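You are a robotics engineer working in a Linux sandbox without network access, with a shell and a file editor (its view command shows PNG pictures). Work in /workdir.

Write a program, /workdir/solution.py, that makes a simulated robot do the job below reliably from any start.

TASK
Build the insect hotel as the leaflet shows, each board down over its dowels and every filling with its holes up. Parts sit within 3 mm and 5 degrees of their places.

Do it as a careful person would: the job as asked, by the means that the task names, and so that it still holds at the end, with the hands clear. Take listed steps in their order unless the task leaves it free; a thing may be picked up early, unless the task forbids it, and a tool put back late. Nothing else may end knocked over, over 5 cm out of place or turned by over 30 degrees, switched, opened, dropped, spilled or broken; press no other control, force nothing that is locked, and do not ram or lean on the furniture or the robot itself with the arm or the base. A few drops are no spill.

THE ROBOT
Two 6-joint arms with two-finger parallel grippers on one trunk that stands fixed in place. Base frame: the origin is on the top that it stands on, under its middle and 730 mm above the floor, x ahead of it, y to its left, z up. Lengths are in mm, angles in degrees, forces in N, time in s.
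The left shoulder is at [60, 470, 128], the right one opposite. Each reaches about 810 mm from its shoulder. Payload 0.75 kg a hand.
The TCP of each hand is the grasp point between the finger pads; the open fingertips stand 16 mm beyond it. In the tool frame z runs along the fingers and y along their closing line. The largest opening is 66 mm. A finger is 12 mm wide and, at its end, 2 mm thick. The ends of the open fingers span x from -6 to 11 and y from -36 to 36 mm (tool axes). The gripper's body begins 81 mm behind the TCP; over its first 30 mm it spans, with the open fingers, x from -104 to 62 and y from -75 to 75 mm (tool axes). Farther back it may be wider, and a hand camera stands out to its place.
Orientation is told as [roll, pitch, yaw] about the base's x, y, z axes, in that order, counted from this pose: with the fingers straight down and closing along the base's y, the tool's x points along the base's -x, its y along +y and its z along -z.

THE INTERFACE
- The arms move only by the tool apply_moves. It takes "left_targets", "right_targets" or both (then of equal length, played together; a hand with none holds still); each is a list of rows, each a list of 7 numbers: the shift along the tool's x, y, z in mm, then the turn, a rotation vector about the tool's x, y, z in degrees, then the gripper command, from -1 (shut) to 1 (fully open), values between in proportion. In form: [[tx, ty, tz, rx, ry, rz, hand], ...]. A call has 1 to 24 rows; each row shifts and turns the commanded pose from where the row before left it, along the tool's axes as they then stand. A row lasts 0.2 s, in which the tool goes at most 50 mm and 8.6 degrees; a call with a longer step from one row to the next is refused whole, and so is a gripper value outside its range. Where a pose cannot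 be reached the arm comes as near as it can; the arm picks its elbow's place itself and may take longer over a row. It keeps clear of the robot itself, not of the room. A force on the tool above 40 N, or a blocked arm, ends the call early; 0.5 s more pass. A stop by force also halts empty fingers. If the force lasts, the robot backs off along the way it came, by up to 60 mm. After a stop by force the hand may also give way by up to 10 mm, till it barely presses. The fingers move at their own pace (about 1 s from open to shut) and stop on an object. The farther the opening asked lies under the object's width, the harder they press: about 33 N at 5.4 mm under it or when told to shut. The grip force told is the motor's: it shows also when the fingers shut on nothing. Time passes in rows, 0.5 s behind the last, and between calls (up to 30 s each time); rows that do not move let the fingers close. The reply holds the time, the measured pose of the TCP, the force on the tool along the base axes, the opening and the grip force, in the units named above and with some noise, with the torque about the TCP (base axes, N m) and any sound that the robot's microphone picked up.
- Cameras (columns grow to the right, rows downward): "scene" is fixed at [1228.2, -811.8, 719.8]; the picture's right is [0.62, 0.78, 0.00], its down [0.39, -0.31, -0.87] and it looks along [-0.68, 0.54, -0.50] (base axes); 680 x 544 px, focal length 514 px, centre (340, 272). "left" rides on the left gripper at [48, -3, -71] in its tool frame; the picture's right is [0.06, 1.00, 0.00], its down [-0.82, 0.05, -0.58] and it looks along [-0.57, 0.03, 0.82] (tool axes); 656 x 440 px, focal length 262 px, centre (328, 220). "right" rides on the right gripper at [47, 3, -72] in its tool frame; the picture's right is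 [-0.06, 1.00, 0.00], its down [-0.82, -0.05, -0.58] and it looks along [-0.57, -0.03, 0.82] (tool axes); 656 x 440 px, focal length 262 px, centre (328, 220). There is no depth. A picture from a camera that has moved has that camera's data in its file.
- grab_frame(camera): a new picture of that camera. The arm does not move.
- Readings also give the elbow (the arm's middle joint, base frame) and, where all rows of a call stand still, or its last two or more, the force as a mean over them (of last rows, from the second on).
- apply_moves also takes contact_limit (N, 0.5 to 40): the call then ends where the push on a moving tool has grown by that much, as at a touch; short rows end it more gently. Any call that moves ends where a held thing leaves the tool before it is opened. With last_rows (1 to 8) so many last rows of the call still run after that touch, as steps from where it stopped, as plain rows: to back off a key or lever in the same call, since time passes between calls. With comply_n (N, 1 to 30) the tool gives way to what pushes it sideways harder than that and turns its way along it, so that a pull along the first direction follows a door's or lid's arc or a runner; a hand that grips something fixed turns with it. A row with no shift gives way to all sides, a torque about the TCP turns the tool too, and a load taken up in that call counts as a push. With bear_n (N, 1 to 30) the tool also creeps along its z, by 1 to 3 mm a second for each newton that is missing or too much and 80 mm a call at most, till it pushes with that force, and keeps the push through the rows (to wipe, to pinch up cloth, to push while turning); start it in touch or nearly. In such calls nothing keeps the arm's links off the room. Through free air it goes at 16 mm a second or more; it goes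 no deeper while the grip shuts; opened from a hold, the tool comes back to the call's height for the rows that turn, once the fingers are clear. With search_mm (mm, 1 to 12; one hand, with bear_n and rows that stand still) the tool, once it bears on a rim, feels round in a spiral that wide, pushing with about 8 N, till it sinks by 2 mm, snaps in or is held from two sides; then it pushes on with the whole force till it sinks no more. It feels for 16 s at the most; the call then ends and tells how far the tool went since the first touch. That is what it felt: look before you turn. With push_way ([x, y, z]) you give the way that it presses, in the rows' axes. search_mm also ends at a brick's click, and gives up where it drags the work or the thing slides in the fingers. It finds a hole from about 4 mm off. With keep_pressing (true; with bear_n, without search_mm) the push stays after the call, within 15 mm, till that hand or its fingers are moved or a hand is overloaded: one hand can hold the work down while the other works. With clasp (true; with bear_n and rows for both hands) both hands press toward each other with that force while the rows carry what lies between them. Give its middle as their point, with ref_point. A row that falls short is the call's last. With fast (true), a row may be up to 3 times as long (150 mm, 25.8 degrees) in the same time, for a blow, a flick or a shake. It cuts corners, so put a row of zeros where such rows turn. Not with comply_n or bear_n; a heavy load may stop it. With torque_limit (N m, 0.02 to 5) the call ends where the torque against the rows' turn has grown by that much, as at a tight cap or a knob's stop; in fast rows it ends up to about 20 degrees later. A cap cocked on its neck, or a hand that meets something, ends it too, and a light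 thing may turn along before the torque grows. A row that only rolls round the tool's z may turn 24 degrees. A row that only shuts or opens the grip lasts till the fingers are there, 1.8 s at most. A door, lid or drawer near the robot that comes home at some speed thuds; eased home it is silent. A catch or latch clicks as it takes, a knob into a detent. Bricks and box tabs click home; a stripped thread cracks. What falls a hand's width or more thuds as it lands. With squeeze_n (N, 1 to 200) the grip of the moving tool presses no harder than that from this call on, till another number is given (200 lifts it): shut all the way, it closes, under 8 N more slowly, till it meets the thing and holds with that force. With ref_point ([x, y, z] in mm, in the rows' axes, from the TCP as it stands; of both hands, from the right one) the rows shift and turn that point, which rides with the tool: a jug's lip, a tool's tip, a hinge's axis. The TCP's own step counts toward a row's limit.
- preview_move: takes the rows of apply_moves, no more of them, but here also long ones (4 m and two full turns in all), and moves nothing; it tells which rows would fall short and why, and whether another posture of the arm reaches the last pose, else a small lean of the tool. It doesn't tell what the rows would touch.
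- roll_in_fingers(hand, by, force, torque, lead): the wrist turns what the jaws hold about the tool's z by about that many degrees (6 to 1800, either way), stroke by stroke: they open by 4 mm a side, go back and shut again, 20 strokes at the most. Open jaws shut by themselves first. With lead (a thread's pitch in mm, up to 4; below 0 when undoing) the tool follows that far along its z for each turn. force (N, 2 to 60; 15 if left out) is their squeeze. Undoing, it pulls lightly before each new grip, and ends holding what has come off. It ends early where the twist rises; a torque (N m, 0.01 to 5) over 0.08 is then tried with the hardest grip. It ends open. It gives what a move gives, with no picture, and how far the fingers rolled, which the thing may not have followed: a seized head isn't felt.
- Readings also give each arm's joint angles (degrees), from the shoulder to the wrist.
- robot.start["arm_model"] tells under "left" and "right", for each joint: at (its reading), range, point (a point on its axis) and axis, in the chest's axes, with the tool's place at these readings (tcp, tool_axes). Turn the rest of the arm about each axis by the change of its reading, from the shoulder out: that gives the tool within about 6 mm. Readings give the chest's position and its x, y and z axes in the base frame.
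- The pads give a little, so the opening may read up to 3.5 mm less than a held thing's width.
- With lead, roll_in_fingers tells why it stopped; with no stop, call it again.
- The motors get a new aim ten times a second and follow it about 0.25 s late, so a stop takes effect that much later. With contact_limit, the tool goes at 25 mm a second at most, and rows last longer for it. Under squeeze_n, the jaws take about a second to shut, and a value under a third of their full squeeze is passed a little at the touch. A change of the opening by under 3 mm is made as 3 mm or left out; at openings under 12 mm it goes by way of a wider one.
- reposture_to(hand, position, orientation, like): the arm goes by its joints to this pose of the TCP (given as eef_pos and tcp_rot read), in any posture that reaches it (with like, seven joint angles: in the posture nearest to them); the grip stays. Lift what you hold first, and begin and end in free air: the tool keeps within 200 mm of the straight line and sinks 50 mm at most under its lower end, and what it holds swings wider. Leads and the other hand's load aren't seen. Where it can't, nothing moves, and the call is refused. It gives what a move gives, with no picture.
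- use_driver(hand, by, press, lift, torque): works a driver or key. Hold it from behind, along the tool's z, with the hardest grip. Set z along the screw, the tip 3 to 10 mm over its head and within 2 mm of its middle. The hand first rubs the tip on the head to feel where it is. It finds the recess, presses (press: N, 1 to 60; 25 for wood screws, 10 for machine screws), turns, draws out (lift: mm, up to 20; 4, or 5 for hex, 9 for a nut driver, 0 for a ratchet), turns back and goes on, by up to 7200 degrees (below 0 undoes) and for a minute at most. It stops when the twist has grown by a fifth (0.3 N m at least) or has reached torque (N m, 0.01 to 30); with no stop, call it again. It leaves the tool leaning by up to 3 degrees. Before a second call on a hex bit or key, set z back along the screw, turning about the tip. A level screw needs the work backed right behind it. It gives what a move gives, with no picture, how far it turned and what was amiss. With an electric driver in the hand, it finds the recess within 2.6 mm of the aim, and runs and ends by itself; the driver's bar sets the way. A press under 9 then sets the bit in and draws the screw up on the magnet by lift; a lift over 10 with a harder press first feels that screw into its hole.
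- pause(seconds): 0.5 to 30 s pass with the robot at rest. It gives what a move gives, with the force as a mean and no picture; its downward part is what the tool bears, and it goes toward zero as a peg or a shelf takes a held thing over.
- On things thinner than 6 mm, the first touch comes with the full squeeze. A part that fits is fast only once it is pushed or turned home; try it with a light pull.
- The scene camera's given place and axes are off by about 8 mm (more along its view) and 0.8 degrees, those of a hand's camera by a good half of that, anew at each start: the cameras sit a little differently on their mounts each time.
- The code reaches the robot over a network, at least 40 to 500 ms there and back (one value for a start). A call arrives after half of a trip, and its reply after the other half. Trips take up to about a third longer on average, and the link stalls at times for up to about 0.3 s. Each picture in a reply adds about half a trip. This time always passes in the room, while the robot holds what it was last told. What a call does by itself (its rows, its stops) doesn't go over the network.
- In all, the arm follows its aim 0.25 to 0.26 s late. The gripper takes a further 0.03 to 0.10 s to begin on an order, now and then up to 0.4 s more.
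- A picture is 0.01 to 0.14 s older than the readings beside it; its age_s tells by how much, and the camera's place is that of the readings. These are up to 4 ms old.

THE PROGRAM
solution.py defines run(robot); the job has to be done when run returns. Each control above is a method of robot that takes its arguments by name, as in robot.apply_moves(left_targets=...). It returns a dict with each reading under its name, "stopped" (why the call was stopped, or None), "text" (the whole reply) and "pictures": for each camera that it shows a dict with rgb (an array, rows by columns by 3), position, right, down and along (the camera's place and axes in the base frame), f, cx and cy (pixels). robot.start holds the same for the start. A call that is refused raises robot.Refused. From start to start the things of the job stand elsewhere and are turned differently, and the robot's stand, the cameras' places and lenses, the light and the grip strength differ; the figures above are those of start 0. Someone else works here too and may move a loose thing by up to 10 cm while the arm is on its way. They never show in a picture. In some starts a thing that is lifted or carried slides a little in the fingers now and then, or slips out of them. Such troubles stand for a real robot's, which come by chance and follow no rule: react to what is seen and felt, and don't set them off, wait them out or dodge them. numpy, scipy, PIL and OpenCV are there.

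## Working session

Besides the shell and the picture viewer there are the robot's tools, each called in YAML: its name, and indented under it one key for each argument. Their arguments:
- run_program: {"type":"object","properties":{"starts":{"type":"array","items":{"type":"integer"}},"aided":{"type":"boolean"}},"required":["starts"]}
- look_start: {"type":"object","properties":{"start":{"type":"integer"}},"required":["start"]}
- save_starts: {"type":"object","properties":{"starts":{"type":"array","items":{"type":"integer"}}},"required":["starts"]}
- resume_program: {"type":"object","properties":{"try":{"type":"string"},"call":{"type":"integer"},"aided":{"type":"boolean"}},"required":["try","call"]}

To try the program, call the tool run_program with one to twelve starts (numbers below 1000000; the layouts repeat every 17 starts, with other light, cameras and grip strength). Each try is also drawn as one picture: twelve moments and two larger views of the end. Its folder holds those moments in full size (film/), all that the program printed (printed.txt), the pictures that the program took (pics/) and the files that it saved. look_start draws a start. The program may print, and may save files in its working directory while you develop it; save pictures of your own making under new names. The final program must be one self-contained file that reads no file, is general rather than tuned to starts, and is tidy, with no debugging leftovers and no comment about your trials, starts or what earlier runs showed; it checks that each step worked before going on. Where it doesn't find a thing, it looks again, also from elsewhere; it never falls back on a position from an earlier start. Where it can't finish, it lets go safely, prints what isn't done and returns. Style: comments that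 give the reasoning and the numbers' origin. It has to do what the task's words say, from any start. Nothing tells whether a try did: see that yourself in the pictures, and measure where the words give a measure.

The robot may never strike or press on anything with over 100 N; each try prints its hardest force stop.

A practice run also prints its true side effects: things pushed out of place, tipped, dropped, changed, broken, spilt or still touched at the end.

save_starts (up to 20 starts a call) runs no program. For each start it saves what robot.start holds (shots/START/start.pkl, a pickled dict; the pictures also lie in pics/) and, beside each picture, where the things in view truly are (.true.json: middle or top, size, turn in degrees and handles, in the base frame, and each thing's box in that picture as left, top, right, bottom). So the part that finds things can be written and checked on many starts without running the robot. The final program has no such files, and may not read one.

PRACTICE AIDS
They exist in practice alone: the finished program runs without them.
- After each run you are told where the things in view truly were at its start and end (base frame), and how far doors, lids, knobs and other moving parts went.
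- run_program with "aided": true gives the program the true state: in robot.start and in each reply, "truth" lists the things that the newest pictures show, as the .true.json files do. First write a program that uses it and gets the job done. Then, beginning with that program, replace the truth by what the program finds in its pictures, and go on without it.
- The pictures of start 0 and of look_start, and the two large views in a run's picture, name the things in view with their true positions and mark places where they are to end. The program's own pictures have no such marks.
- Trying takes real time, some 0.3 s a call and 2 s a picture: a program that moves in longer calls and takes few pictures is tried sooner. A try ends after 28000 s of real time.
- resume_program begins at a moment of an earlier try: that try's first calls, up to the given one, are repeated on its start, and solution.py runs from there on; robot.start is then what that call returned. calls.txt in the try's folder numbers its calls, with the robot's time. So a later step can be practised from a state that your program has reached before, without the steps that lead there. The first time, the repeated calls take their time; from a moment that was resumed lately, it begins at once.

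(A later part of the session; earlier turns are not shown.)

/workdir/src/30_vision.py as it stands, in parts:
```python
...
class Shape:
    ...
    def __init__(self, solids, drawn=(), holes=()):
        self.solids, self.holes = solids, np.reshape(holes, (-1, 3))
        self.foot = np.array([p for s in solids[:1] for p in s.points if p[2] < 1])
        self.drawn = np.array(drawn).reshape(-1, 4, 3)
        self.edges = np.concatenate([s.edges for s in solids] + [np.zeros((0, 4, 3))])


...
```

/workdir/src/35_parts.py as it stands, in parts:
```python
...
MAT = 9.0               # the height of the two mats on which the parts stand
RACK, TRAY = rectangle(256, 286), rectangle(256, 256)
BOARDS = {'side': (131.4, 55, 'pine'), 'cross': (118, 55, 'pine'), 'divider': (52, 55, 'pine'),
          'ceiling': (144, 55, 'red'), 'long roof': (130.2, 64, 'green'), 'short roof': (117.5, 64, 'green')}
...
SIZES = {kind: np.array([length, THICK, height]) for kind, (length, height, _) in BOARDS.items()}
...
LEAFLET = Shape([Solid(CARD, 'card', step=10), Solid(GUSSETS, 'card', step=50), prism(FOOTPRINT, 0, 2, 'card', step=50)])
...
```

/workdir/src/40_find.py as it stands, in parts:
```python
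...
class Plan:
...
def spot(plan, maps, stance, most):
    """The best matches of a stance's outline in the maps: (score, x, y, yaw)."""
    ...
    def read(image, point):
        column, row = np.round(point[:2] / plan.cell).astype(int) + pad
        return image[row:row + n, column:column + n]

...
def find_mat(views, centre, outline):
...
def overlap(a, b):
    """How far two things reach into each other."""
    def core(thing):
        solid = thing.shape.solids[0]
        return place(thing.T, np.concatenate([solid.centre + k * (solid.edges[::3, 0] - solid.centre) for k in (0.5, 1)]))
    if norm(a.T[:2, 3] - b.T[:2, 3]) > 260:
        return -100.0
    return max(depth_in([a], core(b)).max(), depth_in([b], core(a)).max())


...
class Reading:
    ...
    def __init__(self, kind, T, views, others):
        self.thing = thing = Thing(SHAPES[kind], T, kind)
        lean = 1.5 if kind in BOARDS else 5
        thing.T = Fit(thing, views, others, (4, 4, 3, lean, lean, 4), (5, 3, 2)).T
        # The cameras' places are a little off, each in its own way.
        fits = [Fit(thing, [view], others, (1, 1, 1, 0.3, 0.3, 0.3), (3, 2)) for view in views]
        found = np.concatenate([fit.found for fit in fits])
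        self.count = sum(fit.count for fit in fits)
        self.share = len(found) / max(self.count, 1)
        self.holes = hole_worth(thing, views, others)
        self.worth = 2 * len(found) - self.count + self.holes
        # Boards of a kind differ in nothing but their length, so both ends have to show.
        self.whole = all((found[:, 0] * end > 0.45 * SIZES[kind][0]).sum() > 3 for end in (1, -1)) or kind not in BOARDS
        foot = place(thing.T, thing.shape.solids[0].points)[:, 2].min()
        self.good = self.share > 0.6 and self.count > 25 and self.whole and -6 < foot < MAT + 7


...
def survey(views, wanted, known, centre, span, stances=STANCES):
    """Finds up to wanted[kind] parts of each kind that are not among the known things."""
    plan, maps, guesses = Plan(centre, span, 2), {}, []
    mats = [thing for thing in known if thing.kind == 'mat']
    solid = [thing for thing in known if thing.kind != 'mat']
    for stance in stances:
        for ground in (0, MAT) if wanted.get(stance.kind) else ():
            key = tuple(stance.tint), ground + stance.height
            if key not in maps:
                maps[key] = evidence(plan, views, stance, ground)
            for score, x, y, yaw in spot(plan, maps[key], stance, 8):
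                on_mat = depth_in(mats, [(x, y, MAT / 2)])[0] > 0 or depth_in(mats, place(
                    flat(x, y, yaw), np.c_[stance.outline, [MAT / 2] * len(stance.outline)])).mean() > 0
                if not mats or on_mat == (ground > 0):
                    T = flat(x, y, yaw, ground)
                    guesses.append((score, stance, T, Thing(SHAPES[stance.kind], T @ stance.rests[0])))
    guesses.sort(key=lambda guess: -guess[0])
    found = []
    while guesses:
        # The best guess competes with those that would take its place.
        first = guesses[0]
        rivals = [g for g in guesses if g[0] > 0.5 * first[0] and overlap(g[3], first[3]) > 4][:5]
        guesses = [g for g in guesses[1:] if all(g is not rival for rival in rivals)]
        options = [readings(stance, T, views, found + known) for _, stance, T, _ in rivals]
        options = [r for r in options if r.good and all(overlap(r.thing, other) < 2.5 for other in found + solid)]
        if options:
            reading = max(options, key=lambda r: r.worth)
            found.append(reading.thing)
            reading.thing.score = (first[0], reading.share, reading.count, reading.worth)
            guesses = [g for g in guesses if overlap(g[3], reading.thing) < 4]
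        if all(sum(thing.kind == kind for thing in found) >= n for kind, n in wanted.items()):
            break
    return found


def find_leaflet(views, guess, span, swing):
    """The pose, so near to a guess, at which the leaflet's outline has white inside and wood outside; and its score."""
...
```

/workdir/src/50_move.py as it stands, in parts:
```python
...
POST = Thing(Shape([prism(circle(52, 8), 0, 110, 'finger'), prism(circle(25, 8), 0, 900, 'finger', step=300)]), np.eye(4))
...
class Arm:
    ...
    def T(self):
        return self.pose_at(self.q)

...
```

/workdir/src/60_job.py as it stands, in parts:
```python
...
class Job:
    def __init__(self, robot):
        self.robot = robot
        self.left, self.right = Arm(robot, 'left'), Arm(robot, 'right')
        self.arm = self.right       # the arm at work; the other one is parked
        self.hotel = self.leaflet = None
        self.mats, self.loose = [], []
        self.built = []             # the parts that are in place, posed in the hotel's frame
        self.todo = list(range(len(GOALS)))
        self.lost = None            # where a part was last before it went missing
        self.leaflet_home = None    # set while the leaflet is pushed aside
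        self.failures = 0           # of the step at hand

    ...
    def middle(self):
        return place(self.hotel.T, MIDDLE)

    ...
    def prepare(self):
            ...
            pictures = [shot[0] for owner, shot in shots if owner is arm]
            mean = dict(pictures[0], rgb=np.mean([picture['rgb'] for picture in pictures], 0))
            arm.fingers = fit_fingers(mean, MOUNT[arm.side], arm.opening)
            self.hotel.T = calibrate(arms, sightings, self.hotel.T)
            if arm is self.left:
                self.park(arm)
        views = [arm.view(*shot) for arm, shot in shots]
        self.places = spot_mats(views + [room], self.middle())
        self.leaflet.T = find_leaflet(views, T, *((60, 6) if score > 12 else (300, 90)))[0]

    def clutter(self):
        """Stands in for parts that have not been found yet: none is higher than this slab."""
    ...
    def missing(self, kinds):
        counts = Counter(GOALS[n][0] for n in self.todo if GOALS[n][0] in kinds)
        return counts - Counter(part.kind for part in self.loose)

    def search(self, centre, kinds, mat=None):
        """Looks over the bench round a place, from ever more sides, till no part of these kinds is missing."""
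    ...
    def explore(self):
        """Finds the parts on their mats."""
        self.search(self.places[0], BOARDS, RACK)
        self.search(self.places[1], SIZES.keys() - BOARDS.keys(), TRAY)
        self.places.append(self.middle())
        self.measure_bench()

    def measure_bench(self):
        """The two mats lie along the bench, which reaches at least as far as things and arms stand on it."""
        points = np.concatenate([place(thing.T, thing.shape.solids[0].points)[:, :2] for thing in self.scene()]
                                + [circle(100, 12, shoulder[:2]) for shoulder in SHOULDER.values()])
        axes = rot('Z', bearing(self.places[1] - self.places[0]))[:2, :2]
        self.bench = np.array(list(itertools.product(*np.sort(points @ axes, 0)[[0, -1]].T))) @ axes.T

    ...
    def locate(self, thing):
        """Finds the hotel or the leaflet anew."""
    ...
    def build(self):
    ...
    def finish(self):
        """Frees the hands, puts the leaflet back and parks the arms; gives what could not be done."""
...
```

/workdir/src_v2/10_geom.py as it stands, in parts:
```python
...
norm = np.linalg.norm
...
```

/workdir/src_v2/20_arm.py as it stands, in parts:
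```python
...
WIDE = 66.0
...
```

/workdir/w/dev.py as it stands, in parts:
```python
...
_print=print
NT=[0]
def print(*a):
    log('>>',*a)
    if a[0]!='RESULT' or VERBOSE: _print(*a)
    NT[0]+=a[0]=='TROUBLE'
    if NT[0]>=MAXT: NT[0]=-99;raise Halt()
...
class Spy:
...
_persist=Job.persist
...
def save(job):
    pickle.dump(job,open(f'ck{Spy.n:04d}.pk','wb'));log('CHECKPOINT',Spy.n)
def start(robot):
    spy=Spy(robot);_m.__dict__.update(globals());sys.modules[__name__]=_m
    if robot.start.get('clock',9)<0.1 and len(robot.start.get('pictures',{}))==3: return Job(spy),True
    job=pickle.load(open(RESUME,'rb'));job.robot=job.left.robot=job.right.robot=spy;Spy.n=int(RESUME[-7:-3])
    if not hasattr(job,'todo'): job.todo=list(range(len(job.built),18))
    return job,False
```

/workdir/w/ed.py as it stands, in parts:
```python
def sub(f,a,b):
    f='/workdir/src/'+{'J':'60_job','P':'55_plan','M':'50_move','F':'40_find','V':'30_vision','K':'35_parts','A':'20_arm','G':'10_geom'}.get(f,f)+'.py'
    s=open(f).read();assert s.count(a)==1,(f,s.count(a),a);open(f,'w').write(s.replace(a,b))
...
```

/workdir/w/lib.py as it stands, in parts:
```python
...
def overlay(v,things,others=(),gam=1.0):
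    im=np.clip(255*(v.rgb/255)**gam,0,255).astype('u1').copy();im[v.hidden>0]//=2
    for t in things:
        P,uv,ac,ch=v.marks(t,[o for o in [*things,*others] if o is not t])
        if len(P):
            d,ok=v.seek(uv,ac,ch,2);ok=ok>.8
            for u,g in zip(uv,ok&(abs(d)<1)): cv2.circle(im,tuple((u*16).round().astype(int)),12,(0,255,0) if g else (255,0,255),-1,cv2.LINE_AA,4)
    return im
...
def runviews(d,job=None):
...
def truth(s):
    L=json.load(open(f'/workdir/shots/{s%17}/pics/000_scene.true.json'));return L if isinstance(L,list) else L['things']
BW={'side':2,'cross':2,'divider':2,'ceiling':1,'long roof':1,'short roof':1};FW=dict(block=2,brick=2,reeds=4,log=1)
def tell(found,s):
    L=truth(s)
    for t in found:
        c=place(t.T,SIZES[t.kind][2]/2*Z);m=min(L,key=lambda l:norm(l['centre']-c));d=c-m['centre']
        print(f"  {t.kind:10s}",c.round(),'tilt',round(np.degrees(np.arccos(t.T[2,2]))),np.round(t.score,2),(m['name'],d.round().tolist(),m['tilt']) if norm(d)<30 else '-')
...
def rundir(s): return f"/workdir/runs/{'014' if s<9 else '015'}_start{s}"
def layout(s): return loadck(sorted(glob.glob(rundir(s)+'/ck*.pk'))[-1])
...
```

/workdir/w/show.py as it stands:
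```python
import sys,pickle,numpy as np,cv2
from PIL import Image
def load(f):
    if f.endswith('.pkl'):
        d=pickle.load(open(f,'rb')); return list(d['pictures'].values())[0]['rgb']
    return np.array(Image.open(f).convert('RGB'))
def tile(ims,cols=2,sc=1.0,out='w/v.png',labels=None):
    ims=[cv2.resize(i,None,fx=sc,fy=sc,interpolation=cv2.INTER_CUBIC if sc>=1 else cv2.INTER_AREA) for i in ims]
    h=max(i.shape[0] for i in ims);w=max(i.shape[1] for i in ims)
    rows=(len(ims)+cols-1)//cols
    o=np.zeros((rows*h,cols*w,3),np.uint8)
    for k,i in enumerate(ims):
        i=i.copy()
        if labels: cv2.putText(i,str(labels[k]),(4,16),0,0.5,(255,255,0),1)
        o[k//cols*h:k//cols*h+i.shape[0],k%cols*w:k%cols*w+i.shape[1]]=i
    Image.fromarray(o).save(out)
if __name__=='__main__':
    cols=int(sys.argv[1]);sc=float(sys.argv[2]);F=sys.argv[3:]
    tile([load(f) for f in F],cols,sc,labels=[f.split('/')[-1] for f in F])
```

```bash
cd /workdir; sed -n 370,720p src/60_job.py; cat w/e5.py w/dev.py w/mk.sh
```

```text
        back = shifted(hover, -45 * unit(hover[:3, 0] * [-1, -1, 0]))
        arm.travel(back if arm.reaches(back) else hover, self.scene())
        self.aim(arm, anew=True)
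        arm.slide(arm.above(self.holding(arm, goal, 64 * Z), 10), 20, rest=0)
        if kind not in BOARDS and kind != 'log':
            return self.lean_in(arm, goal)
        aside, rim = self.entry(kind, goal)
        return ((not rim or self.peck(arm, shifted(goal, aside), rim + 3, 42, 5))
                and (kind == 'log' or self.peck(arm, goal, THICK + 3, 3, 7)))

    def insert(self, arm, goal):
        """Puts the held part into the hotel. What won't go in is lifted out and measured afresh."""
        kind = arm.held.kind
        for _ in range(2):
            if self.start_in(arm, goal):
                break
            arm.rise(max(85 - (arm.T @ arm.held.T)[2, 3], 1))
        else:
            raise Trouble(f'the {kind} does not go in')
        lift = let_go_height(kind)
        while lift and arm.clearance(arm.joints_for(self.holding(arm, goal, (lift - 2) * Z)), [self.hotel], arm.opening + 10) > 0.5:
            lift -= 2
        # Bricks and reeds are pushed against their walls, to leave room for the next.
        corner = np.sign(goal[:3, 3] - 33 * np.sign(goal[:3, 3])) * [1, 1, 0] * (kind in ('brick', 'reeds'))
        if corner.any():
            arm.slide(self.holding(arm, goal, (lift + 12) * Z - corner), 6, tie=0)
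        way = self.hotel.T[:3, :3] @ corner
        path = arm.line(arm.T, self.holding(arm, goal, (lift - 1.5) * Z), 6)
        arm.follow(path + arm.veer(1.5 * way), rest=2, tie=0, push=0.2 * way)
        self.let_go(arm)
        arm.rise(55)
        arm.gap = WIDE
        self.check(arm, Thing(SHAPES[kind], goal, kind))

    def look_into(self, arm, point, distance, hiding):
        """Two views of a point of the hotel, from either side so that heights tell; they are posed in its frame."""
        views = []
        for swing in (55, -55):
            others = [Thing(part.shape, self.hotel.T @ part.T) for part in hiding]
            T = arm.vantage(place(self.hotel.T, point), distance, self.scene() + others, swing, 18)
            if T is not None:
                arm.travel(T, self.scene() + others)
                views.append(arm.look())
                self.track(views[-1], others)
                views[-1].T = inv(self.hotel.T) @ views[-1].T
        return views

    def measure(self, part, views):
        """Fits a part that is in the hotel; gives the fit, how far the part stands proud, and where it does."""
        rest = Thing(hotel_shape([other for other in self.built if other is not part]), np.eye(4))
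        fit = refit(Thing(BUILT_IN[part.kind], part.T, part.kind), views, [rest], (1.5, 1.5, 5, 1, 1, 1.5), 2,
                    0.4 * (part.kind in ROUND))
        top = place(fit.T, SHAPES[part.kind].foot * 0.6 + SIZES[part.kind][2] * Z)
        proud = top[:, 2] - THICK - SIZES[part.kind][2]
        return fit, proud.max(), place(self.hotel.T, top[proud > proud.max() - 1.5].mean(0))

    def check(self, arm, part):
        """Sees that a part sits, presses it down where it stands proud, and counts it as built."""
        for push in (5, 12, 20, None):
            fit, proud, point = self.measure(part, self.look_into(arm, place(part.T, 50 * Z), 170, [part]))
            print('RESULT', part.kind, offset(part.T, fit.T), proud, fit.share)
            if fit.share < 0.45:
                self.lost = self.middle()
                raise Trouble(f'the {part.kind} is not in its place')
            if proud < 2:
                break
            if push is None or norm((fit.T - part.T)[:2, 3]) > 6:
                self.loose.append(Thing(part.shape, self.hotel.T @ fit.T, part.kind))
                raise Trouble(f'the {part.kind} does not sit')
            self.press(arm, point, push)
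        if part.kind not in BOARDS:
            part.T = flat(*place(fit.T, 40 * Z)[:2], bearing(fit.T[:, 0]), THICK)
        self.built.append(part)
        self.todo.pop(0)
        self.hotel.shape = hotel_shape(self.built)

    def press(self, arm, point, force):
        """Pushes straight down on a point with the shut fingers."""
        poses = np.array([tool(point, arm.heading(point), tilt) for tilt in range(0, 50, 5)])
        T = poses[(arm.strain(poses) + arm.strain(shifted(poses, 30 * Z)) + np.arange(len(poses))).argmin()]
        arm.gap = 0
        arm.travel(shifted(T, 30 * Z), self.scene())
        arm.settle(shifted(T, 10 * Z), 1, 2)
        arm.slide(T, 5, tie=0, push=-force * Z, rest=4)
        arm.relax()
        arm.rise(50)
        arm.gap = WIDE

    def inspect(self):
        """Looks the finished hotel over and presses down what has come up; tells whether all sits."""
        self.use(self.worker())
        views = self.look_into(self.arm, MIDDLE + 50 * Z, 200, [])
        for part in self.built:
            fit, proud, point = self.measure(part, views)
            print('RESULT', 'final', part.kind, offset(part.T, fit.T), proud, fit.share)
            if fit.share > 0.6 and proud > 2.5:
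                self.press(self.arm, point, 12)
                return False
        return True

    # --- Dragging ---

    def drag(self, thing, path, handles):
        """Drags a thing along as much of a path as one grip allows; tells whether that was all of it."""
        holds, widths, costs = map(np.array, zip(*handles))
        costs = costs + self.jitter(len(costs))
        options, best = [], (np.inf,)
        for arm in (self.left, self.right):
            strain = arm.strain(path[:, None] @ holds, -1)
            for h, length in enumerate(np.isfinite(strain).cumprod(0).sum(0)):
                if length > 1:
                    options.append((costs[h] + strain[:length, h].max() - 30 * length, length, h, arm))
        for cost, length, h, arm in sorted(options, key=lambda option: option[0])[:150]:
            for clear in range(length + 1) if cost < best[0] else ():
                if clear == length or arm.clearance(arm.joints_for(path[clear] @ holds[h]), self.scene(thing), 30) < 10:
                    if clear > 1:
                        best = min(best, (cost + 30 * (length - clear), clear, h, arm), key=lambda option: option[0])
                    break
        if len(best) == 1:
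            raise Trouble(f'the {thing.kind} has no handle within reach')
        _, length, h, arm = best
        self.seize(arm, thing, holds[h], widths[h])
        hold, lead, opening = inv(thing.T) @ arm.T, np.zeros(6), arm.opening
        # The arm is soft, so it is led further by what it lags; it bears down a little, so as to lift nothing.
        for first in [*range(1, length, 2), length - 1]:
            poses = [shifted(T, (thing.T - path[0])[2, 3] * Z - Z) @ hold for T in path[first:min(first + 2, length)]]
            arm.follow([arm.joints_for(twisted(T, lead)) for T in poses], tie=0)
            lag = twist_to(arm.T, poses[-1])
            lead = np.clip(lead + 0.6 * lag * [1, 1, 0, 0, 0, 1], -30, 30)
            # A thing that twists in the fingers changes their opening; it is then taken anew.
            if abs(arm.opening - opening) > 1.2 or norm(lag[:2]) > 25:
                length = 0
                break
        end = arm.T @ inv(hold)
        thing.T = flat(*end[:2, 3], bearing(end[:, 0]), thing.T[2, 3])
        self.let_go(arm)
        arm.rise(70)
        self.locate(thing)
        return length == len(path)

    def route(self, thing, bound, exact=None):
        """The path to the pose that costs least, the way there included; None if it does not pay to move.

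        bound gives a least cost for many poses at once, and exact the true cost of one.
        """
        others = self.scene(thing)
        if thing is self.hotel and self.leaflet_home is not None:
            others.append(Thing(LEAFLET, self.leaflet_home))
        outline, centre = (BASE_OUTLINE, MIDDLE) if thing is self.hotel else (np.array(FOOTPRINT), np.array([-95, 0, 0]))
        # Two round dowels carry little torque, so turning is left till there is a wall to hold.
        turning = 14 if self.built else 350
        poses, costs, before = Floor(place(thing.T, centre), self.bench, others, 45).routes(thing.T, outline, turning)
        ends = np.isfinite(costs)
        here = np.flatnonzero(ends & (before < 0))[0]
        totals = np.full(len(costs), np.inf)
        totals[ends] = costs[ends] + bound(poses[ends])
        best = (costs[here] + exact(poses[here]) if exact else totals[here]) - 120, here
        for _ in range(25):
            end = totals.argmin()
            if totals[end] >= best[0] - 30:
                break
            best = min(best, (costs[end] + exact(poses[end]) if exact else totals[end], end))
            totals[norm(place(poses[end], outline[0].tolist() + [0]) - poses[:, :3] @ np.r_[outline[0], 0, 1], axis=1)
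                   + norm(poses[:, :3, 3] - poses[end, :3, 3], axis=1) < 45] = np.inf
        path = [best[1]]
        while before[path[-1]] >= 0:
            path.append(before[path[-1]])
        if len(path) == 1:
            return None
        # The grid's steps are smoothed by a running mean.
        steps = np.c_[poses[path[::-1], :2] @ np.r_[centre, 1], np.unwrap(bearing(poses[path[::-1], :, 0].T), period=360)]
        steps[1:-1] = (steps[:-2] + steps[1:-1] + steps[2:]) / 3
        return np.array([flat(*step, thing.T[2, 3]) @ pose(-centre) for step in steps])

    def hotel_route(self, arm):
        """Where to drag the hotel so that this arm can put in as many as may be of the next parts."""
        numbers = [n for n in self.todo if (n < len(WALLS)) == (self.todo[0] < len(WALLS))]
        shoulder = SHOULDER[arm.side] * [1, 1, 0]

        def total(costs):
            stuck = np.maximum.accumulate(np.isinf(costs))
            return np.where(stuck, 250, 4 * costs).sum(0) + 5000 * stuck[0]

        def farther(poses):
            """A drag ends up to 12 mm short."""
            poses = poses.copy()
            poses[..., :3, 3] += 12 * unit(poses[..., :3, 3] - shoulder)
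            return poses

        def bound(poses):
            # Only the distance from the shoulder and the turn against that direction matter.
            away = poses[:, :3, 3] - shoulder
            polar = np.c_[norm(away, axis=1) / 8, wrap(bearing(poses[:, :, 0].T) - bearing(away.T)) / 7.5].round()
            _, first, index = np.unique(polar, axis=0, return_index=True, return_inverse=True)
            costs = []
            for n in numbers:
                kind, goal = GOALS[n]
                fit = fitting_grips(n)
                strain = put_strain(arm, kind, farther(poses[first])[:, None] @ goal @ GRIPS[kind].T[fit])
                costs.append((strain + GRIPS[kind].cost[fit]).min(1))
            return total(np.array(costs))[index.ravel()]

        def exact(T):
            T, things = farther(T), self.scene(self.hotel)
            return total(np.array([(put_costs(arm, n, T, things) + GRIPS[GOALS[n][0]].cost).min() for n in numbers]))

        return self.route(self.hotel, bound, exact)

    def bring_hotel(self):
        path = self.hotel_route(self.worker())
        return path is None or self.drag(self.hotel, path, hotel_handles(self.built))

    def leaflet_route(self):
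        """Where to push the leaflet if it stands in the way of the left upper arm, which lies low when it reaches far."""
        shoulder = SHOULDER['left'][:2]
        ways = unit([point[:2] - shoulder for point in [self.places[2]] + [part.T[:3, 3] for part in self.loose]])
        arm = np.concatenate([shoulder + reach * ways for reach in range(100, 341, 40)])
        edge = np.array([np.r_[y * Y + 300 * LEAN, 1] for y in range(-210, 211, 35)])

        def room(poses):
            return KDTree(arm).query(np.swapaxes(poses[..., :2, :] @ edge.T, -1, -2))[0].min(-1)

        if room(self.leaflet.T) < 60:
            return self.route(self.leaflet, lambda poses: 30 * np.maximum(95 - room(poses), 0))
        return None

    def clear_leaflet(self):
        path = self.leaflet_route()
        if path is not None:
            self.leaflet_home = self.leaflet.T if self.leaflet_home is None else self.leaflet_home
            self.drag(self.leaflet, path, leaflet_handles())
        return path is None

    def return_leaflet(self):
        def astray(poses):
            corners = np.c_[FOOTPRINT, np.zeros(4), np.ones(4)].T
            return norm((poses - self.leaflet_home)[..., :2, :] @ corners, axis=-2).max(-1)

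        if self.leaflet_home is None or astray(self.leaflet.T) < 28:
            self.leaflet_home = None
            return True
        path = self.route(self.leaflet, lambda poses: 30 * astray(poses))
        if path is None:
            raise Trouble('the way back is barred for the leaflet')
        self.drag(self.leaflet, path, leaflet_handles())
        return False

    # --- The steps ---

    def jitter(self, count):
        """After a failure the costs are shaken, so that the next try goes another way."""
        return np.random.default_rng(self.failures).uniform(0, 8 * self.failures, count)

    def worker(self):
        """The boards stand on the robot's right, the fillings on its left."""
        return self.right if len(self.built) < len(WALLS) else self.left

    def next_move(self, arm):
        n = self.todo[0]
        kind, goal = GOALS[n]
        at_goal = put_costs(arm, n, self.hotel.T, self.scene(self.hotel))
        at_goal += self.jitter(len(at_goal))
        parts = [part for part in self.loose if part.kind == kind]
        # One that is stuck in the hotel has to come out before another goes in.
        stuck = [part for part in parts if depth_in([self.hotel], [part.T[:3, 3] * [1, 1, 0] + 6 * Z])[0] > 0]
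        moves = [Planner(arm, part, self.hotel.T @ goal, at_goal, self.spots(arm, part), self.scene(part)).first_move()
                 for part in stuck or parts]
        return min(filter(None, moves), key=lambda move: move.cost, default=None)

    def advance(self):
        """Makes one move towards the next goal; tells whether its part is built in."""
        kind, arm = GOALS[self.todo[0]][0], self.worker()
        if kind not in BOARDS:
            # Of like fillings the farthest comes first.
            like = [n for n in self.todo if GOALS[n][0] == kind]
            self.todo[:len(like)] = sorted(like, key=lambda n: -norm((self.hotel.T @ GOALS[n][1])[:3, 3] - SHOULDER[arm.side]))
        if not any(part.kind == kind for part in self.loose):
            self.find(kind)
        move = self.next_move(arm)
        if not move:
            self.bring_hotel()
            move = self.next_move(arm)
        if not move:
            raise Trouble(f'the {kind} cannot be brought to its place')
        self.take(arm, move.part, move.grip, move.skew)
        if move.last:
            self.insert(arm, inv(self.hotel.T) @ move.T)
        else:
            self.set_down(arm, move.T)
        return move.last

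    def lay_aside(self, arm):
        """Puts the held part down at a free spot, upright if that can be done."""
        rests = [flat(*spot[:2], yaw, spot[2]) @ rest for spot in self.spots(arm, arm.held) for stance in STANCES
                 if stance.kind == arm.held.kind for rest in stance.rests for yaw in range(0, 360, 15)]
        holds = np.reshape(rests, (-1, 4, 4)) @ inv(arm.held.T)
        costs = arm.strain(holds, -3) + 100 * (1 - np.reshape(rests, (-1, 4, 4))[:, 2, 2])
        for n in np.argsort(costs)[:np.isfinite(costs).sum()]:
            if arm.clearance(arm.joints_for(holds[n]), self.scene()) > 5:
                return self.set_down(arm, rests[n])
        raise Trouble('there is nowhere to put the part down')

    def recover(self):
        """Gets the hand free and empty, and looks where the hotel is."""
        arm = self.arm
        if arm.held and arm.opening < abs(arm.held.T[1, :3]) @ SIZES[arm.held.kind] / 2:
            arm.held, self.lost = None, arm.T[:3, 3]
        if not arm.held and arm.gap == 0:
            self.let_go(arm)
        arm.rise(max(190 - arm.T[2, 3], 1))
        if arm.held:
            self.lay_aside(arm)
        arm.gap = WIDE
        self.locate(self.hotel)

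    def persist(self, step):
        """Repeats a step till it tells that it is done; after trouble, from a clean state."""
        self.failures, trouble = 0, None
        for _ in range(14):
            try:
                if trouble:
                    self.recover()
                trouble = None
                if step():
                    return
            except Trouble as error:
                print('TROUBLE', len(self.built), error)
                self.failures, trouble = self.failures + 1, error
        raise trouble or Trouble('the step does not come to an end')

    def build(self):
        while len(self.built) < len(GOALS):
            if len(self.built) == len(WALLS):
                self.persist(self.clear_leaflet)
            if len(self.built) in (0, 1, len(WALLS)):
                self.persist(self.bring_hotel)
            self.persist(self.advance)
        self.persist(self.inspect)

    def finish(self):
        """Frees the hands, puts the leaflet back and parks the arms; gives what could not be done."""
        faults = []
        steps = [self.recover] * bool(self.arm.held or self.arm.gap == 0) + [lambda: self.persist(self.return_leaflet)]
        for step in steps + [lambda: self.park(self.left), lambda: self.park(self.right)]:
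            try:
                step()
            except Trouble as error:
                faults.append(error)
        return faults
def run(robot):
    job,new=start(robot);t0=time.process_time()
    try:
        if new:
            job.prepare();job.explore();save(job);_print('found',len(job.loose),dict(job.missing(SIZES)),len(job.mats))
        else:
            job.leaflet.shape=LEAFLET
        job.build()
    except Trouble as e: _print('FAILED',e)
    except Halt: _print('HALT',len(job.built));return
    try: _print('END',len(job.built),job.finish(),'calls',Spy.n,'cpu',round(time.process_time()-t0))
    except Halt: _print('HALT in finish')

# ===== dev harness =====
import pickle,sys,types,os,time
np.set_printoptions(suppress=True,precision=1,linewidth=190)
_m=types.ModuleType(__name__);_m.__dict__.update(globals());sys.modules[__name__]=_m
LOG=None
def log(*a):
    global LOG
    if LOG is None: LOG=open('log.txt','w',buffering=1)
    _print(f'[{Spy.n} {Spy.t:.0f}s]',*a,file=LOG)
_print=print
NT=[0]
def print(*a):
    log('>>',*a)
    if a[0]!='RESULT' or VERBOSE: _print(*a)
    NT[0]+=a[0]=='TROUBLE'
    if NT[0]>=MAXT: NT[0]=-99;raise Halt()
class Halt(Exception): pass
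VERBOSE=False
class Spy:
    n=0;t=0;last=None
    def __init__(s,r): s.r=r;s.start=r.start;s.Refused=r.Refused
    def __getattr__(s,name):
        def f(**k):
            Spy.last=r=getattr(s.r,name)(**k);Spy.n+=1;Spy.t=r.get('clock',Spy.t)
            extra=[l for l in r['text'].split('\n') if not l.startswith(('left_','right_','clock','chest','taken')) and 'joints allow' not in l]
            if r.get('stopped') or extra: log('TEXT',r.get('stopped'),extra)
            return r
        return f
    def __reduce__(s): return (int,())
_m.Spy=Spy
def overlay(v,things,others=()):
    im=np.clip(v.rgb,0,255).astype('u1').copy()
    for t in things:
        P,uv,ac,ch=v.marks(t,[o for o in [*things,*others] if o is not t],True)
        if len(P):
            d,ok=v.seek(uv,ac,ch,2,0.4);ok=ok>.8
            for u,g in zip(uv,ok&(abs(d)<1)): cv2.circle(im,tuple((u*16).round().astype(int)),12,(0,255,0) if g else (255,0,255),-1,cv2.LINE_AA,4)
    return im
_refit=refit;_k=[0]
def refit(thing,views,others,spread,*a,**k):
    f=_refit(thing,views,others,spread,*a,**k);_k[0]+=1;name=f'{Spy.n:04d}_{_k[0]%10}'
    log('fit',name,thing.kind,offset(thing.T,f.T),f.count,round(f.share,2))
    os.makedirs('ov',exist_ok=True);cv2.imwrite(f'ov/{name}.jpg',overlay(views[-1],[Thing(thing.shape,f.T,thing.kind)],[o for o in others if o is not thing])[...,::-1])
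    return f
_follow=Arm.follow
def follow(s,path,*a,**k):
    r=_follow(s,path,*a,**k);log(s.side[0],sys._getframe(1).f_code.co_name,len(path),s.T[:3,3].round(),'err',twist_to(s.pose_at(path[-1]),s.T),'dq',(100*(s.q-path[-1])).round().astype(int),'F',s.force,'op',s.opening,r or '');return r
Arm.follow=follow
SHOTS=[]
_view=Arm.view
def _snap(s,_o=Arm.snap):
    r=_o(s);SHOTS.append((Spy.n,s.side,r[1].copy(),r[2],s.pose_at(r[1]),s.mount.copy(),s.balance.copy()));pickle.dump(SHOTS,open('shots.pk','wb'));return r
Arm.snap=_snap
_sink=Arm.sink
def sink(s,depth,*a):
    T=s.T;r=_sink(s,depth,*a);log(s.side[0],'sink',round(depth,1),r,twist_to(T,s.T),'F',s.force);return r
Arm.sink=sink
_grip=Arm.grip
def grip(s,gap,**k): _grip(s,gap,**k);log(s.side[0],'grip',round(gap,1),s.opening)
Arm.grip=grip
_persist=Job.persist
def persist(s,step):
    log('STEP',step.__name__,len(s.built));_persist(s,step);save(s)
    if len(s.built)>=globals().get('UPTO',99): raise Trouble('UPTO')
Job.persist=persist
_take=Job.take
def take(s,arm,part,g,k):
    G=GRIPS[part.kind];log('TAKE',part.kind,part.T[:3,3],part.T[:3,2],'grip',g,place(G.T[g],TIP),'way',(part.T@G.T[g])[:3,2],'skew',SKEWS[k],'fam',G.family[g]);_take(s,arm,part,g,k)
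Job.take=take
_aim=Job.aim
def aim(s,arm,*a,**k):
    r=_aim(s,arm,*a,**k);kind,goal=GOALS[s.todo[0]];P=inv(s.hotel.T)@arm.T@arm.held.T
    log('AIM foot',P[:3,3]-goal[:3,3],'up',np.degrees(P[:2,2]),'yaw',round(wrap(bearing(P[:,0])-bearing(goal[:,0]),90),1),'max',round(r,1));return r
Job.aim=aim
def save(job):
    pickle.dump(job,open(f'ck{Spy.n:04d}.pk','wb'));log('CHECKPOINT',Spy.n)
def start(robot):
    spy=Spy(robot);_m.__dict__.update(globals());sys.modules[__name__]=_m
    if robot.start.get('clock',9)<0.1 and len(robot.start.get('pictures',{}))==3: return Job(spy),True
    job=pickle.load(open(RESUME,'rb'));job.robot=job.left.robot=job.right.robot=spy;Spy.n=int(RESUME[-7:-3])
    if not hasattr(job,'todo'): job.todo=list(range(len(job.built),18))
    return job,False
#!/bin/bash
# mk.sh experiment.py [checkpoint] [upto]
cd /workdir; cat src/*.py w/dev.py $1 > solution.py; echo "RESUME='/workdir/$2';UPTO=${3:-99};MAXT=${4:-2}" >> solution.py; python3 -m py_compile solution.py && echo ok
```

```bash
cd /workdir; cat w/t9.py; cat w/lib.py; cat w/ed.py
```

```text
exec(open('/workdir/w/lib.py').read())
from collections import Counter
ims=[]
for a in sys.argv[1:]:
    s,k=int(a[:-1]),'rf'.index(a[-1]);job=layout(s);V=runviews(rundir(s),job);vs=[V[n] for n in V if job.n[k]<n<=job.n[k+1]][:int(os.environ.get('N',4))]
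    t0=time.time();mat=find_mat(vs,job.places[k],(RACK,TRAY)[k]);W=(BW,FW)[k]
    F=survey(vs,W,[job.hotel,job.leaflet,POST,mat],mat.T[:3,3],260);c=Counter(t.kind for t in F)
    print(a,len(vs),round(time.time()-t0,1),{k:c[k]-n for k,n in W.items() if c[k]!=n},[(t.kind,int(np.degrees(np.arccos(t.T[2,2])))) for t in F if t.T[2,2]<.99],min(round(t.score[1],2) for t in F))
    if os.environ.get('TELL'): tell(F,s)
    ims+=[overlay(v,F+[mat])[:300,100:556] for v in vs[:4]]
if len(ims)<=16: show.tile(ims,4,0.85)
import sys,pickle,glob,time; sys.path.insert(0,'/workdir/w')
for f in sorted(glob.glob('/workdir/src/*.py')): exec(compile(open(f).read(),f,'exec'))
import show
np.set_printoptions(suppress=True,precision=2,linewidth=170)
def overlay(v,things,others=(),gam=1.0):
    im=np.clip(255*(v.rgb/255)**gam,0,255).astype('u1').copy();im[v.hidden>0]//=2
    for t in things:
        P,uv,ac,ch=v.marks(t,[o for o in [*things,*others] if o is not t])
        if len(P):
            d,ok=v.seek(uv,ac,ch,2);ok=ok>.8
            for u,g in zip(uv,ok&(abs(d)<1)): cv2.circle(im,tuple((u*16).round().astype(int)),12,(0,255,0) if g else (255,0,255),-1,cv2.LINE_AA,4)
    return im
import json,os
from PIL import Image
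class Spy: pass
def loadck(p):
    import types
    class U(pickle.Unpickler):
        def find_class(s,m,n):
            return globals()[n] if n in globals() and not m.startswith(('numpy','scipy','builtins')) else super().find_class(m,n)
    return U(open(p,'rb')).load()
def runviews(d,job=None):
    S=pickle.load(open(d+'/shots.pk','rb'));P=sorted((f for f in glob.glob(d+'/pics/*.png') if 'scene' not in f and '/000_' not in f),key=lambda f:int(f.split('/')[-1].split('_')[0]))[-len(S):]
    index={r[0]:(r,f) for r,f in zip(S,P)}
    class Lazy(dict):
        def __getitem__(s,n):
            (n,side,q,op,T,mount,bal),f=index[n]
            j=json.load(open(f[:-3]+'json'));pic=dict(rgb=np.array(Image.open(f).convert('RGB')),f=j.get('f',261.7),cx=328,cy=220)
            if job: a=getattr(job,side);T=a.pose_at(q);mount=a.mount;bal=a.balance
            v=View(pic,T@mount,bal)
            for hull in FINGER_HULLS:
                for p in both_fingers(hull,op): v.hide(place(T,p))
            v.side=side;v.tool=T;v.opening=op;v.q=q;return v
        def items(s): return [(n,s[n]) for n in index]
        def values(s): return [s[n] for n in index]
    return Lazy.fromkeys(index) if False else (lambda d:(d.update(dict.fromkeys(index)),d)[1])(Lazy())
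def truth(s):
    L=json.load(open(f'/workdir/shots/{s%17}/pics/000_scene.true.json'));return L if isinstance(L,list) else L['things']
BW={'side':2,'cross':2,'divider':2,'ceiling':1,'long roof':1,'short roof':1};FW=dict(block=2,brick=2,reeds=4,log=1)
def tell(found,s):
    L=truth(s)
    for t in found:
        c=place(t.T,SIZES[t.kind][2]/2*Z);m=min(L,key=lambda l:norm(l['centre']-c));d=c-m['centre']
        print(f"  {t.kind:10s}",c.round(),'tilt',round(np.degrees(np.arccos(t.T[2,2]))),np.round(t.score,2),(m['name'],d.round().tolist(),m['tilt']) if norm(d)<30 else '-')
LAY=[0,1,2,3,4,6,7,8,9,10,11,12,13,14,15,16]
def rundir(s): return f"/workdir/runs/{'014' if s<9 else '015'}_start{s}"
def layout(s): return loadck(sorted(glob.glob(rundir(s)+'/ck*.pk'))[-1])
def topdown(job,extra=(),sc=0.36):
    im=np.full((int(900*sc),int(1150*sc),3),235,'u1');px=lambda p:(np.c_[575-p[:,1],800-p[:,0]]*sc).round().astype('i4')
    col=lambda t:tuple(int(c) for c in (lambda g:(np.exp(g+t[0]),np.exp(g),np.exp(g-t[1])))(t[2]/0.3))
    for t in [*job.mats,job.leaflet,POST,job.hotel,*job.loose]:
        if t:
          for so in t.shape.solids: h=cv2.convexHull(px(place(t.T,so.points)));cv2.fillConvexPoly(im,h,col(so.tints[np.argmax(so.planes[:,2])]));cv2.polylines(im,[h],True,(0,0,0))
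    for P,c in extra: cv2.polylines(im,[px(np.array(P))],True,c)
    for sh in SHOULDER.values(): cv2.circle(im,tuple(px(sh[None])[0]),int(100*sc),(0,0,0));cv2.circle(im,tuple(px(sh[None])[0]),int(575*sc),(150,150,255))
    return im
def sub(f,a,b):
    f='/workdir/src/'+{'J':'60_job','P':'55_plan','M':'50_move','F':'40_find','V':'30_vision','K':'35_parts','A':'20_arm','G':'10_geom'}.get(f,f)+'.py'
    s=open(f).read();assert s.count(a)==1,(f,s.count(a),a);open(f,'w').write(s.replace(a,b))
def between(f,a,b,new):
    f='/workdir/src/'+{'J':'60_job','P':'55_plan','M':'50_move','F':'40_find','V':'30_vision','K':'35_parts','A':'20_arm','G':'10_geom'}.get(f,f)+'.py'
    s=open(f).read();assert s.count(a)==1,(f,s.count(a),a);i=s.index(a);j=s.index(b,i+1) if b else len(s);open(f,'w').write(s[:i]+new+s[j:])
```

```bash
cd /workdir; export OMP_NUM_THREADS=1 OPENBLAS_NUM_THREADS=1; cat > w/t10.py <<'E'
exec(open('/workdir/w/lib.py').read())
a=sys.argv[1];s,k=int(a[:-1]),'rf'.index(a[-1]);job=layout(s);V=runviews(rundir(s),job);vs=[V[n] for n in V if job.n[k]<n<=job.n[k+1]][:int(os.environ.get('N',4))]
mat=find_mat(vs,job.places[k],(RACK,TRAY)[k]);W=(BW,FW)[k]
_r=readings
def readings(stance,T,views,others):
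    r=_r(stance,T,views,others);t=r.thing
    if stance.kind in sys.argv[2:]: print(stance.kind,stance.upright,T[:3,3].round(),'->',t.T[:3,3].round(),'up',t.T[:3,2].round(2),'share',round(r.share,2),r.count,'holes',r.holes,'worth',r.worth,'whole',r.whole,'good',r.good,'ov',round(max([overlap(t,o) for o in others if o.kind!='mat']),1))
    return r
F=survey(vs,W,[job.hotel,job.leaflet,POST,mat],mat.T[:3,3],260);tell(F,s)
for l in truth(s):
    if any(k in l['name'] for k in sys.argv[2:]): print(l['name'],l['centre'],l['tilt'])
show.tile([overlay(v,F+[mat])[:330,50:606] for v in vs[:6]],3,0.9)
E
N=5 python3 w/t10.py 12f reeds; N=6 python3 w/t10.py 0r divider
```

```text
reeds True [722. 137.   0.] -> [723. 138.   2.] up [-0.02  0.01  1.  ] share 0.95 245 holes 0 worth 219 whole True good True ov -30.0
reeds False [728. 133.   0.] -> [754. 118.  19.] up [-0.85  0.52 -0.11] share 0.65 243 holes 0 worth 73 whole True good True ov -30.0
reeds False [524. 183.   9.] -> [550. 175.  15.] up [-0.97  0.22 -0.12] share 0.36 191 holes 0 worth -55 whole True good False ov -30.0
reeds False [512. 175.   9.] -> [504. 147.  18.] up [ 0.23  0.97 -0.04] share 0.45 258 holes 0 worth -26 whole True good False ov -30.0
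reeds False [546. 367.   9.] -> [525. 352.  31.] up [ 0.78  0.63 -0.02] share 0.35 290 holes 0 worth -88 whole True good False ov -30.0
reeds False [530. 369.   9.] -> [545. 350.  18.] up [-0.64  0.77 -0.03] share 0.44 225 holes 0 worth -29 whole True good False ov -30.0
reeds False [408. 389.   0.] -> [434. 387.  13.] up [-1.    0.03  0.01] share 0.6 123 holes 0 worth 25 whole True good True ov -30.0
reeds False [398. 389.   0.] -> [426. 388.  13.] up [-1.    0.03 -0.  ] share 0.7 117 holes 0 worth 47 whole True good True ov -30.0
reeds False [440. 101.   0.] -> [440.  78.  15.] up [-0.1   0.99 -0.05] share 0.39 147 holes 0 worth -31 whole True good False ov -30.0
reeds True [438.  99.   0.] -> [438. 102.  -5.] up [ 0.   -0.07  1.  ] share 0.88 128 holes 0 worth 98 whole True good False ov -30.0
reeds True [674. 165.   9.] -> [673. 165.   8.] up [-0.01 -0.    1.  ] share 0.07 214 holes 0 worth -182 whole True good False ov -30.0
reeds True [436. 133.   0.] -> [434. 129.  -2.] up [ 0.01 -0.05  1.  ] share 0.23 124 holes 0 worth -66 whole True good False ov -30.0
reeds True [428. 145.   0.] -> [429. 145.  -1.] up [-0.01 -0.03  1.  ] share 0.04 133 holes 0 worth -123 whole True good False ov -30.0
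  brick      [466. 300.  33.] tilt 1 [  0.68   0.87 367.   595.  ] ('clay nest brick', [-5.0, 0.0, -1.0], 0)
  log        [543. 255.  33.] tilt 1 [  0.58   0.95 294.   302.  ] -
  brick      [673. 261.  33.] tilt 2 [  0.47   0.9  427.   691.  ] ('clay nest brick', [-5.0, 1.0, -1.0], 0)
  reeds      [722. 138.  27.] tilt 1 [  0.45   0.95 245.   219.  ] ('reed bundle', [-6.0, 3.0, 2.0], 0)
  block      [525. 167.  33.] tilt 1 [  0.39   0.97 415.   719.  ] ('drilled nest block', [-4.0, 0.0, -1.0], 0)
  block      [537. 383.  32.] tilt 0 [  0.39   0.93 427.   739.  ] ('drilled nest block', [-5.0, 1.0, -2.0], 0)
  reeds      [401. 388.  13.] tilt 90 [  0.34   0.7  117.    47.  ] -
divider True [ 583. -271.    9.] -> [ 583. -271.   10.] up [-0.02  0.    1.  ] share 0.55 495 holes 0 worth 53 whole True good False ov -100.0
divider False [ 585. -273.    9.] -> [ 582. -300.   38.] up [0.01 1.   0.  ] share 0.57 500 holes 0 worth 70 whole True good False ov -100.0
divider False [ 581. -349.    9.] -> [ 581. -376.   37.] up [0.   1.   0.01] share 0.52 405 holes 0 worth 13 whole True good False ov -100.0
divider False [ 499. -341.    9.] -> [ 497. -367.   36.] up [0.02 1.   0.02] share 0.6 436 holes 0 worth 88 whole True good True ov -30.0
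divider True [ 497. -341.    9.] -> [ 498. -341.    8.] up [-0.01  0.01  1.  ] share 0.61 321 holes 0 worth 73 whole True good True ov -30.0
divider False [ 501. -275.    9.] -> [ 499. -304.   38.] up [ 0.  1. -0.] share 0.7 474 holes 0 worth 190 whole True good True ov -30.0
divider True [ 413. -345.    9.] -> [ 412. -343.   10.] up [ 0.01 -0.02  1.  ] share 0.64 331 holes 0 worth 95 whole True good True ov -30.0
divider False [ 413. -345.    9.] -> [ 411. -370.   38.] up [0.03 1.   0.03] share 0.69 336 holes 0 worth 128 whole True good True ov -30.0
divider True [ 415. -267.    9.] -> [ 414. -265.    9.] up [ 0.02 -0.01  1.  ] share 0.76 400 holes 0 worth 208 whole True good True ov -30.0
divider False [ 667. -345.    9.] -> [ 667. -372.   38.] up [ 0.05  1.   -0.03] share 0.54 406 holes 0 worth 32 whole True good False ov -30.0
divider True [ 663. -345.    9.] -> [ 667. -346.    8.] up [-0.02  0.01  1.  ] share 0.57 297 holes 0 worth 43 whole True good False ov -30.0
divider True [ 493. -177.    9.] -> [ 493. -176.   10.] up [-0.01 -0.01  1.  ] share 0.92 478 holes 0 worth 398 whole True good True ov -30.0
divider False [ 495. -177.    9.] -> [ 492. -203.   37.] up [ 0.04  1.   -0.01] share 0.8 479 holes -3 worth 282 whole True good True ov -30.0
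divider False [ 371. -169.    0.] -> [ 371. -196.   -3.] up [ 0.03  1.   -0.01] share 0.4 292 holes 0 worth -58 whole True good False ov -2.6
divider False [ 679. -113.    0.] -> [ 660. -112.   -1.] up [ 1.   -0.02 -0.02] share 0.36 315 holes 0 worth -89 whole True good False ov -30.0
divider False [ 589. -109.    0.] -> [ 590. -134.    7.] up [ 0.01  1.   -0.04] share 0.25 576 holes 0 worth -290 whole True good False ov -24.9
divider False [ 467. -107.    0.] -> [ 489. -125.    7.] up [-0.81  0.58 -0.01] share 0.17 427 holes 0 worth -283 whole True good False ov -7.9
divider False [459. -97.   0.] -> [ 476. -120.    9.] up [-0.7   0.71 -0.01] share 0.18 477 holes 0 worth -309 whole True good False ov -11.0
divider False [ 435. -103.    0.] -> [ 435. -132.   10.] up [-0.01  1.   -0.02] share 0.3 459 holes -12 worth -195 whole True good False ov -18.0
divider False [435. -95.   0.] -> [ 436. -122.    1.] up [-0.02  1.    0.02] share 0.28 334 holes -6 worth -150 whole True good False ov -11.0
divider False [447. -87.   0.] -> [ 465. -103.    6.] up [-0.82  0.58 -0.01] share 0.08 454 holes 0 worth -380 whole True good False ov -8.6
  side       [ 582. -310.   36.] tilt 1 [  0.57   0.75 745.   373.  ] ('hotel side board', [8.0, -0.0, -1.0], 0)
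  cross      [ 498. -308.   36.] tilt 1 [  0.56   0.92 665.   563.  ] ('hotel cross board', [8.0, -0.0, -1.0], 0)
  side       [ 413. -305.   37.] tilt 1 [  0.52   0.97 636.   596.  ] ('hotel side board', [6.0, 1.0, -0.0], 0)
  cross      [ 666. -312.   35.] tilt 0 [  0.5    0.83 492.   322.  ] ('hotel cross board', [8.0, -0.0, -2.0], 0)
  long roof  [ 456. -306.   41.] tilt 1 [  0.44   0.88 597.   457.  ] ('long roof board', [7.0, 1.0, 0.0], 0)
  short roof [ 624. -311.   40.] tilt 1 [  0.44   0.97 553.   517.  ] ('short roof board', [8.0, -0.0, -1.0], 0)
  ceiling    [ 540. -309.   36.] tilt 1 [  0.42   0.87 718.   528.  ] ('hotel ceiling board', [8.0, -0.0, -1.0], 0)
  divider    [ 493. -176.   37.] tilt 1 [  0.4    0.92 478.   398.  ] ('hotel divider', [7.0, -0.0, 0.0], 0)
hotel divider [596.0, -179.0, 37.0] 0
hotel divider [486.0, -176.0, 37.0] 0
```

```bash
cd /workdir; export OMP_NUM_THREADS=1 OPENBLAS_NUM_THREADS=1; cat > /tmp/e.py <<'E'
exec(open('/workdir/w/ed.py').read())
sub('F',"""    if norm(a.T[:2, 3] - b.T[:2, 3]) > 260:
        return -100.0
""","""    if norm(a.T[:2, 3] - b.T[:2, 3]) > a.shape.extent + b.shape.extent:
        return -100.0
""")
sub('V',"""        self.drawn = np.array(drawn).reshape(-1, 4, 3)
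""","""        self.extent = max([norm(s.points, axis=1).max() for s in solids], default=0)
        self.drawn = np.array(drawn).reshape(-1, 4, 3)
""")
sub('F',"and self.whole and -6 < foot < MAT + 7","and self.whole and -11 < foot < MAT + 10")
sub('F',"spot(plan, maps[key], stance, 8)","spot(plan, maps[key], stance, 24)")
sub('F',"""    guesses.sort(key=lambda guess: -guess[0])
    found = []
    while guesses:
""","""    guesses = [g for g in sorted(guesses, key=lambda g: -g[0]) if all(overlap(g[3], thing) < 6 for thing in solid)]
    found, patience = [], 30
    while guesses and patience:
""")
sub('F',"""            guesses = [g for g in guesses if overlap(g[3], reading.thing) < 4]
""","""            guesses = [g for g in guesses if overlap(g[3], reading.thing) < 4]
        patience -= not options
""")
E
python3 /tmp/e.py; cat >> w/lib.py <<'E'
_loadck=loadck
def loadck(p):
    job=_loadck(p)
    for t in [job.hotel,job.leaflet,*job.mats,*job.loose,*job.built]:
        if t and not hasattr(t.shape,'extent'): t.shape.extent=max([norm(s.points,axis=1).max() for s in t.shape.solids],default=0)
    return job
E
(N=4 python3 w/t9.py 0r 1r 2r 3r 4r 6r 7r 8r 9r 10r 11r 12r 13r 14r 15r 16r > /tmp/r.txt 2>&1 &  N=4 python3 w/t9.py 0f 1f 2f 3f 4f 6f 7f 8f 9f 10f 11f 12f 13f 14f 15f 16f > /tmp/f.txt 2>&1; wait); cat /tmp/r.txt /tmp/f.txt
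```

```text
0r 4 9.7 {} [] 0.67
1r 4 9.6 {} [] 0.71
2r 4 10.5 {} [('divider', 90)] 0.86
3r 4 9.9 {} [] 0.74
4r 4 16.5 {'side': -1, 'divider': 1} [('divider', 89)] 0.68
6r 4 10.7 {} [] 0.66
7r 4 8.7 {} [] 0.79
8r 4 9.1 {} [] 0.8
9r 4 9.4 {} [] 0.65
10r 4 8.8 {} [] 0.65
11r 4 9.3 {} [] 0.82
12r 4 9.6 {} [] 0.79
13r 4 9.4 {} [] 0.82
14r 4 8.9 {} [] 0.81
15r 4 9.9 {} [] 0.81
16r 4 9.9 {} [] 0.73
0f 4 11.2 {'reeds': -1} [('brick', 89)] 0.74
1f 4 7.0 {} [('block', 12), ('reeds', 90), ('reeds', 88)] 0.61
2f 4 5.9 {} [('block', 10), ('reeds', 88)] 0.63
3f 4 7.9 {} [('reeds', 90), ('reeds', 20)] 0.62
4f 4 6.2 {} [] 0.76
6f 4 9.1 {'reeds': -1} [('reeds', 93), ('block', 12)] 0.72
7f 4 4.5 {} [('block', 11)] 0.84
8f 4 6.1 {} [('reeds', 90)] 0.69
9f 4 4.5 {} [('brick', 14), ('reeds', 90)] 0.74
10f 4 6.0 {} [('brick', 12), ('reeds', 92)] 0.83
11f 4 6.4 {} [('brick', 15), ('reeds', 89)] 0.8
12f 4 9.8 {'reeds': -1} [] 0.82
13f 4 8.5 {'reeds': -1} [('block', 11), ('reeds', 90), ('reeds', 90)] 0.68
14f 4 5.2 {} [('block', 11), ('brick', 20)] 0.72
15f 4 8.5 {} [('brick', 16), ('brick', 89), ('reeds', 90)] 0.64
16f 4 5.8 {} [('block', 14), ('reeds', 90), ('reeds', 90)] 0.72
```

```bash
cd /workdir; export OMP_NUM_THREADS=1 OPENBLAS_NUM_THREADS=1; cat > /tmp/e.py <<'E'
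exec(open('/workdir/w/ed.py').read())
sub('F',"""            reading = max(options, key=lambda r: r.worth)
            found.append(reading.thing)
""","""            # Where the pictures leave it open, a part is taken to stand upright.
            reading = max(options, key=lambda r: r.worth + 0.15 * r.count * r.thing.T[2, 2])
            found.append(reading.thing)
""")
sub('J',"""        self.leaflet.T = find_leaflet(views, T, *((60, 6) if score > 12 else (300, 90)))[0]
""","""        self.leaflet.T = find_leaflet(views, T, *((60, 6) if score > 12 else (300, 90)))[0]
        return True
""")
sub('J',"""        self.search(self.places[0], BOARDS, RACK)
        self.search(self.places[1], SIZES.keys() - BOARDS.keys(), TRAY)
        self.places.append(self.middle())
        self.measure_bench()
""","""        self.mats, self.places[2:] = [], [self.middle()]
        self.search(self.places[0], BOARDS, RACK)
        self.search(self.places[1], SIZES.keys() - BOARDS.keys(), TRAY)
        self.measure_bench()
        return True
""")
sub('J',"""        self.mats, self.loose = [], []
""","""        self.mats, self.loose = [], []
        self.places = []            # of the two mats, and where the hotel stood at first
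        self.bench = None           # the corners of what is known to be bench top
""")
sub('J',"""        arm.gap = WIDE
        self.locate(self.hotel)

    def persist""","""        arm.gap = WIDE
        if self.places:
            self.locate(self.hotel)

    def persist""")
sub('J',"""            except Trouble as error:
                print('TROUBLE'""","""            except (Trouble, ValueError) as error:      # the latter where a fit has nothing to go by
                print('TROUBLE'""")
sub('J',"""    def build(self):
        while""","""    def build(self):
        if self.bench is None:
            self.persist(self.prepare)
            self.persist(self.explore)
        while""")
E
python3 /tmp/e.py
cat > w/e5.py <<'E'
def run(robot):
    job,new=start(robot);t0=time.process_time()
    try:
        if not new: job.leaflet.shape=LEAFLET
        job.build()
    except Trouble as e: _print('FAILED',e)
    except Halt: _print('HALT',len(job.built));return
    try: _print('END',len(job.built),job.finish(),'calls',Spy.n,'cpu',round(time.process_time()-t0))
    except Halt: _print('HALT in finish')
E
python3 - <<'E'
s=open('/workdir/w/dev.py').read()
s=s.replace("""    NT[0]+=a[0]=='TROUBLE'
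""","""    NT[0]+=a[0]=='TROUBLE'
    if a[0]=='TROUBLE' and not isinstance(a[-1],Trouble):
        import traceback;_print(traceback.format_exc()[-600:])
""")
s=s.replace("""_persist(s,step);save(s)
""","""_persist(s,step);save(s)
    if step.__name__=='explore': _print('found',len(s.loose),dict(s.missing(SIZES)),len(s.mats))
""")
open('/workdir/w/dev.py','w').write(s)
E
bash w/mk.sh w/e5.py none 99 5
```

```text
ok
```

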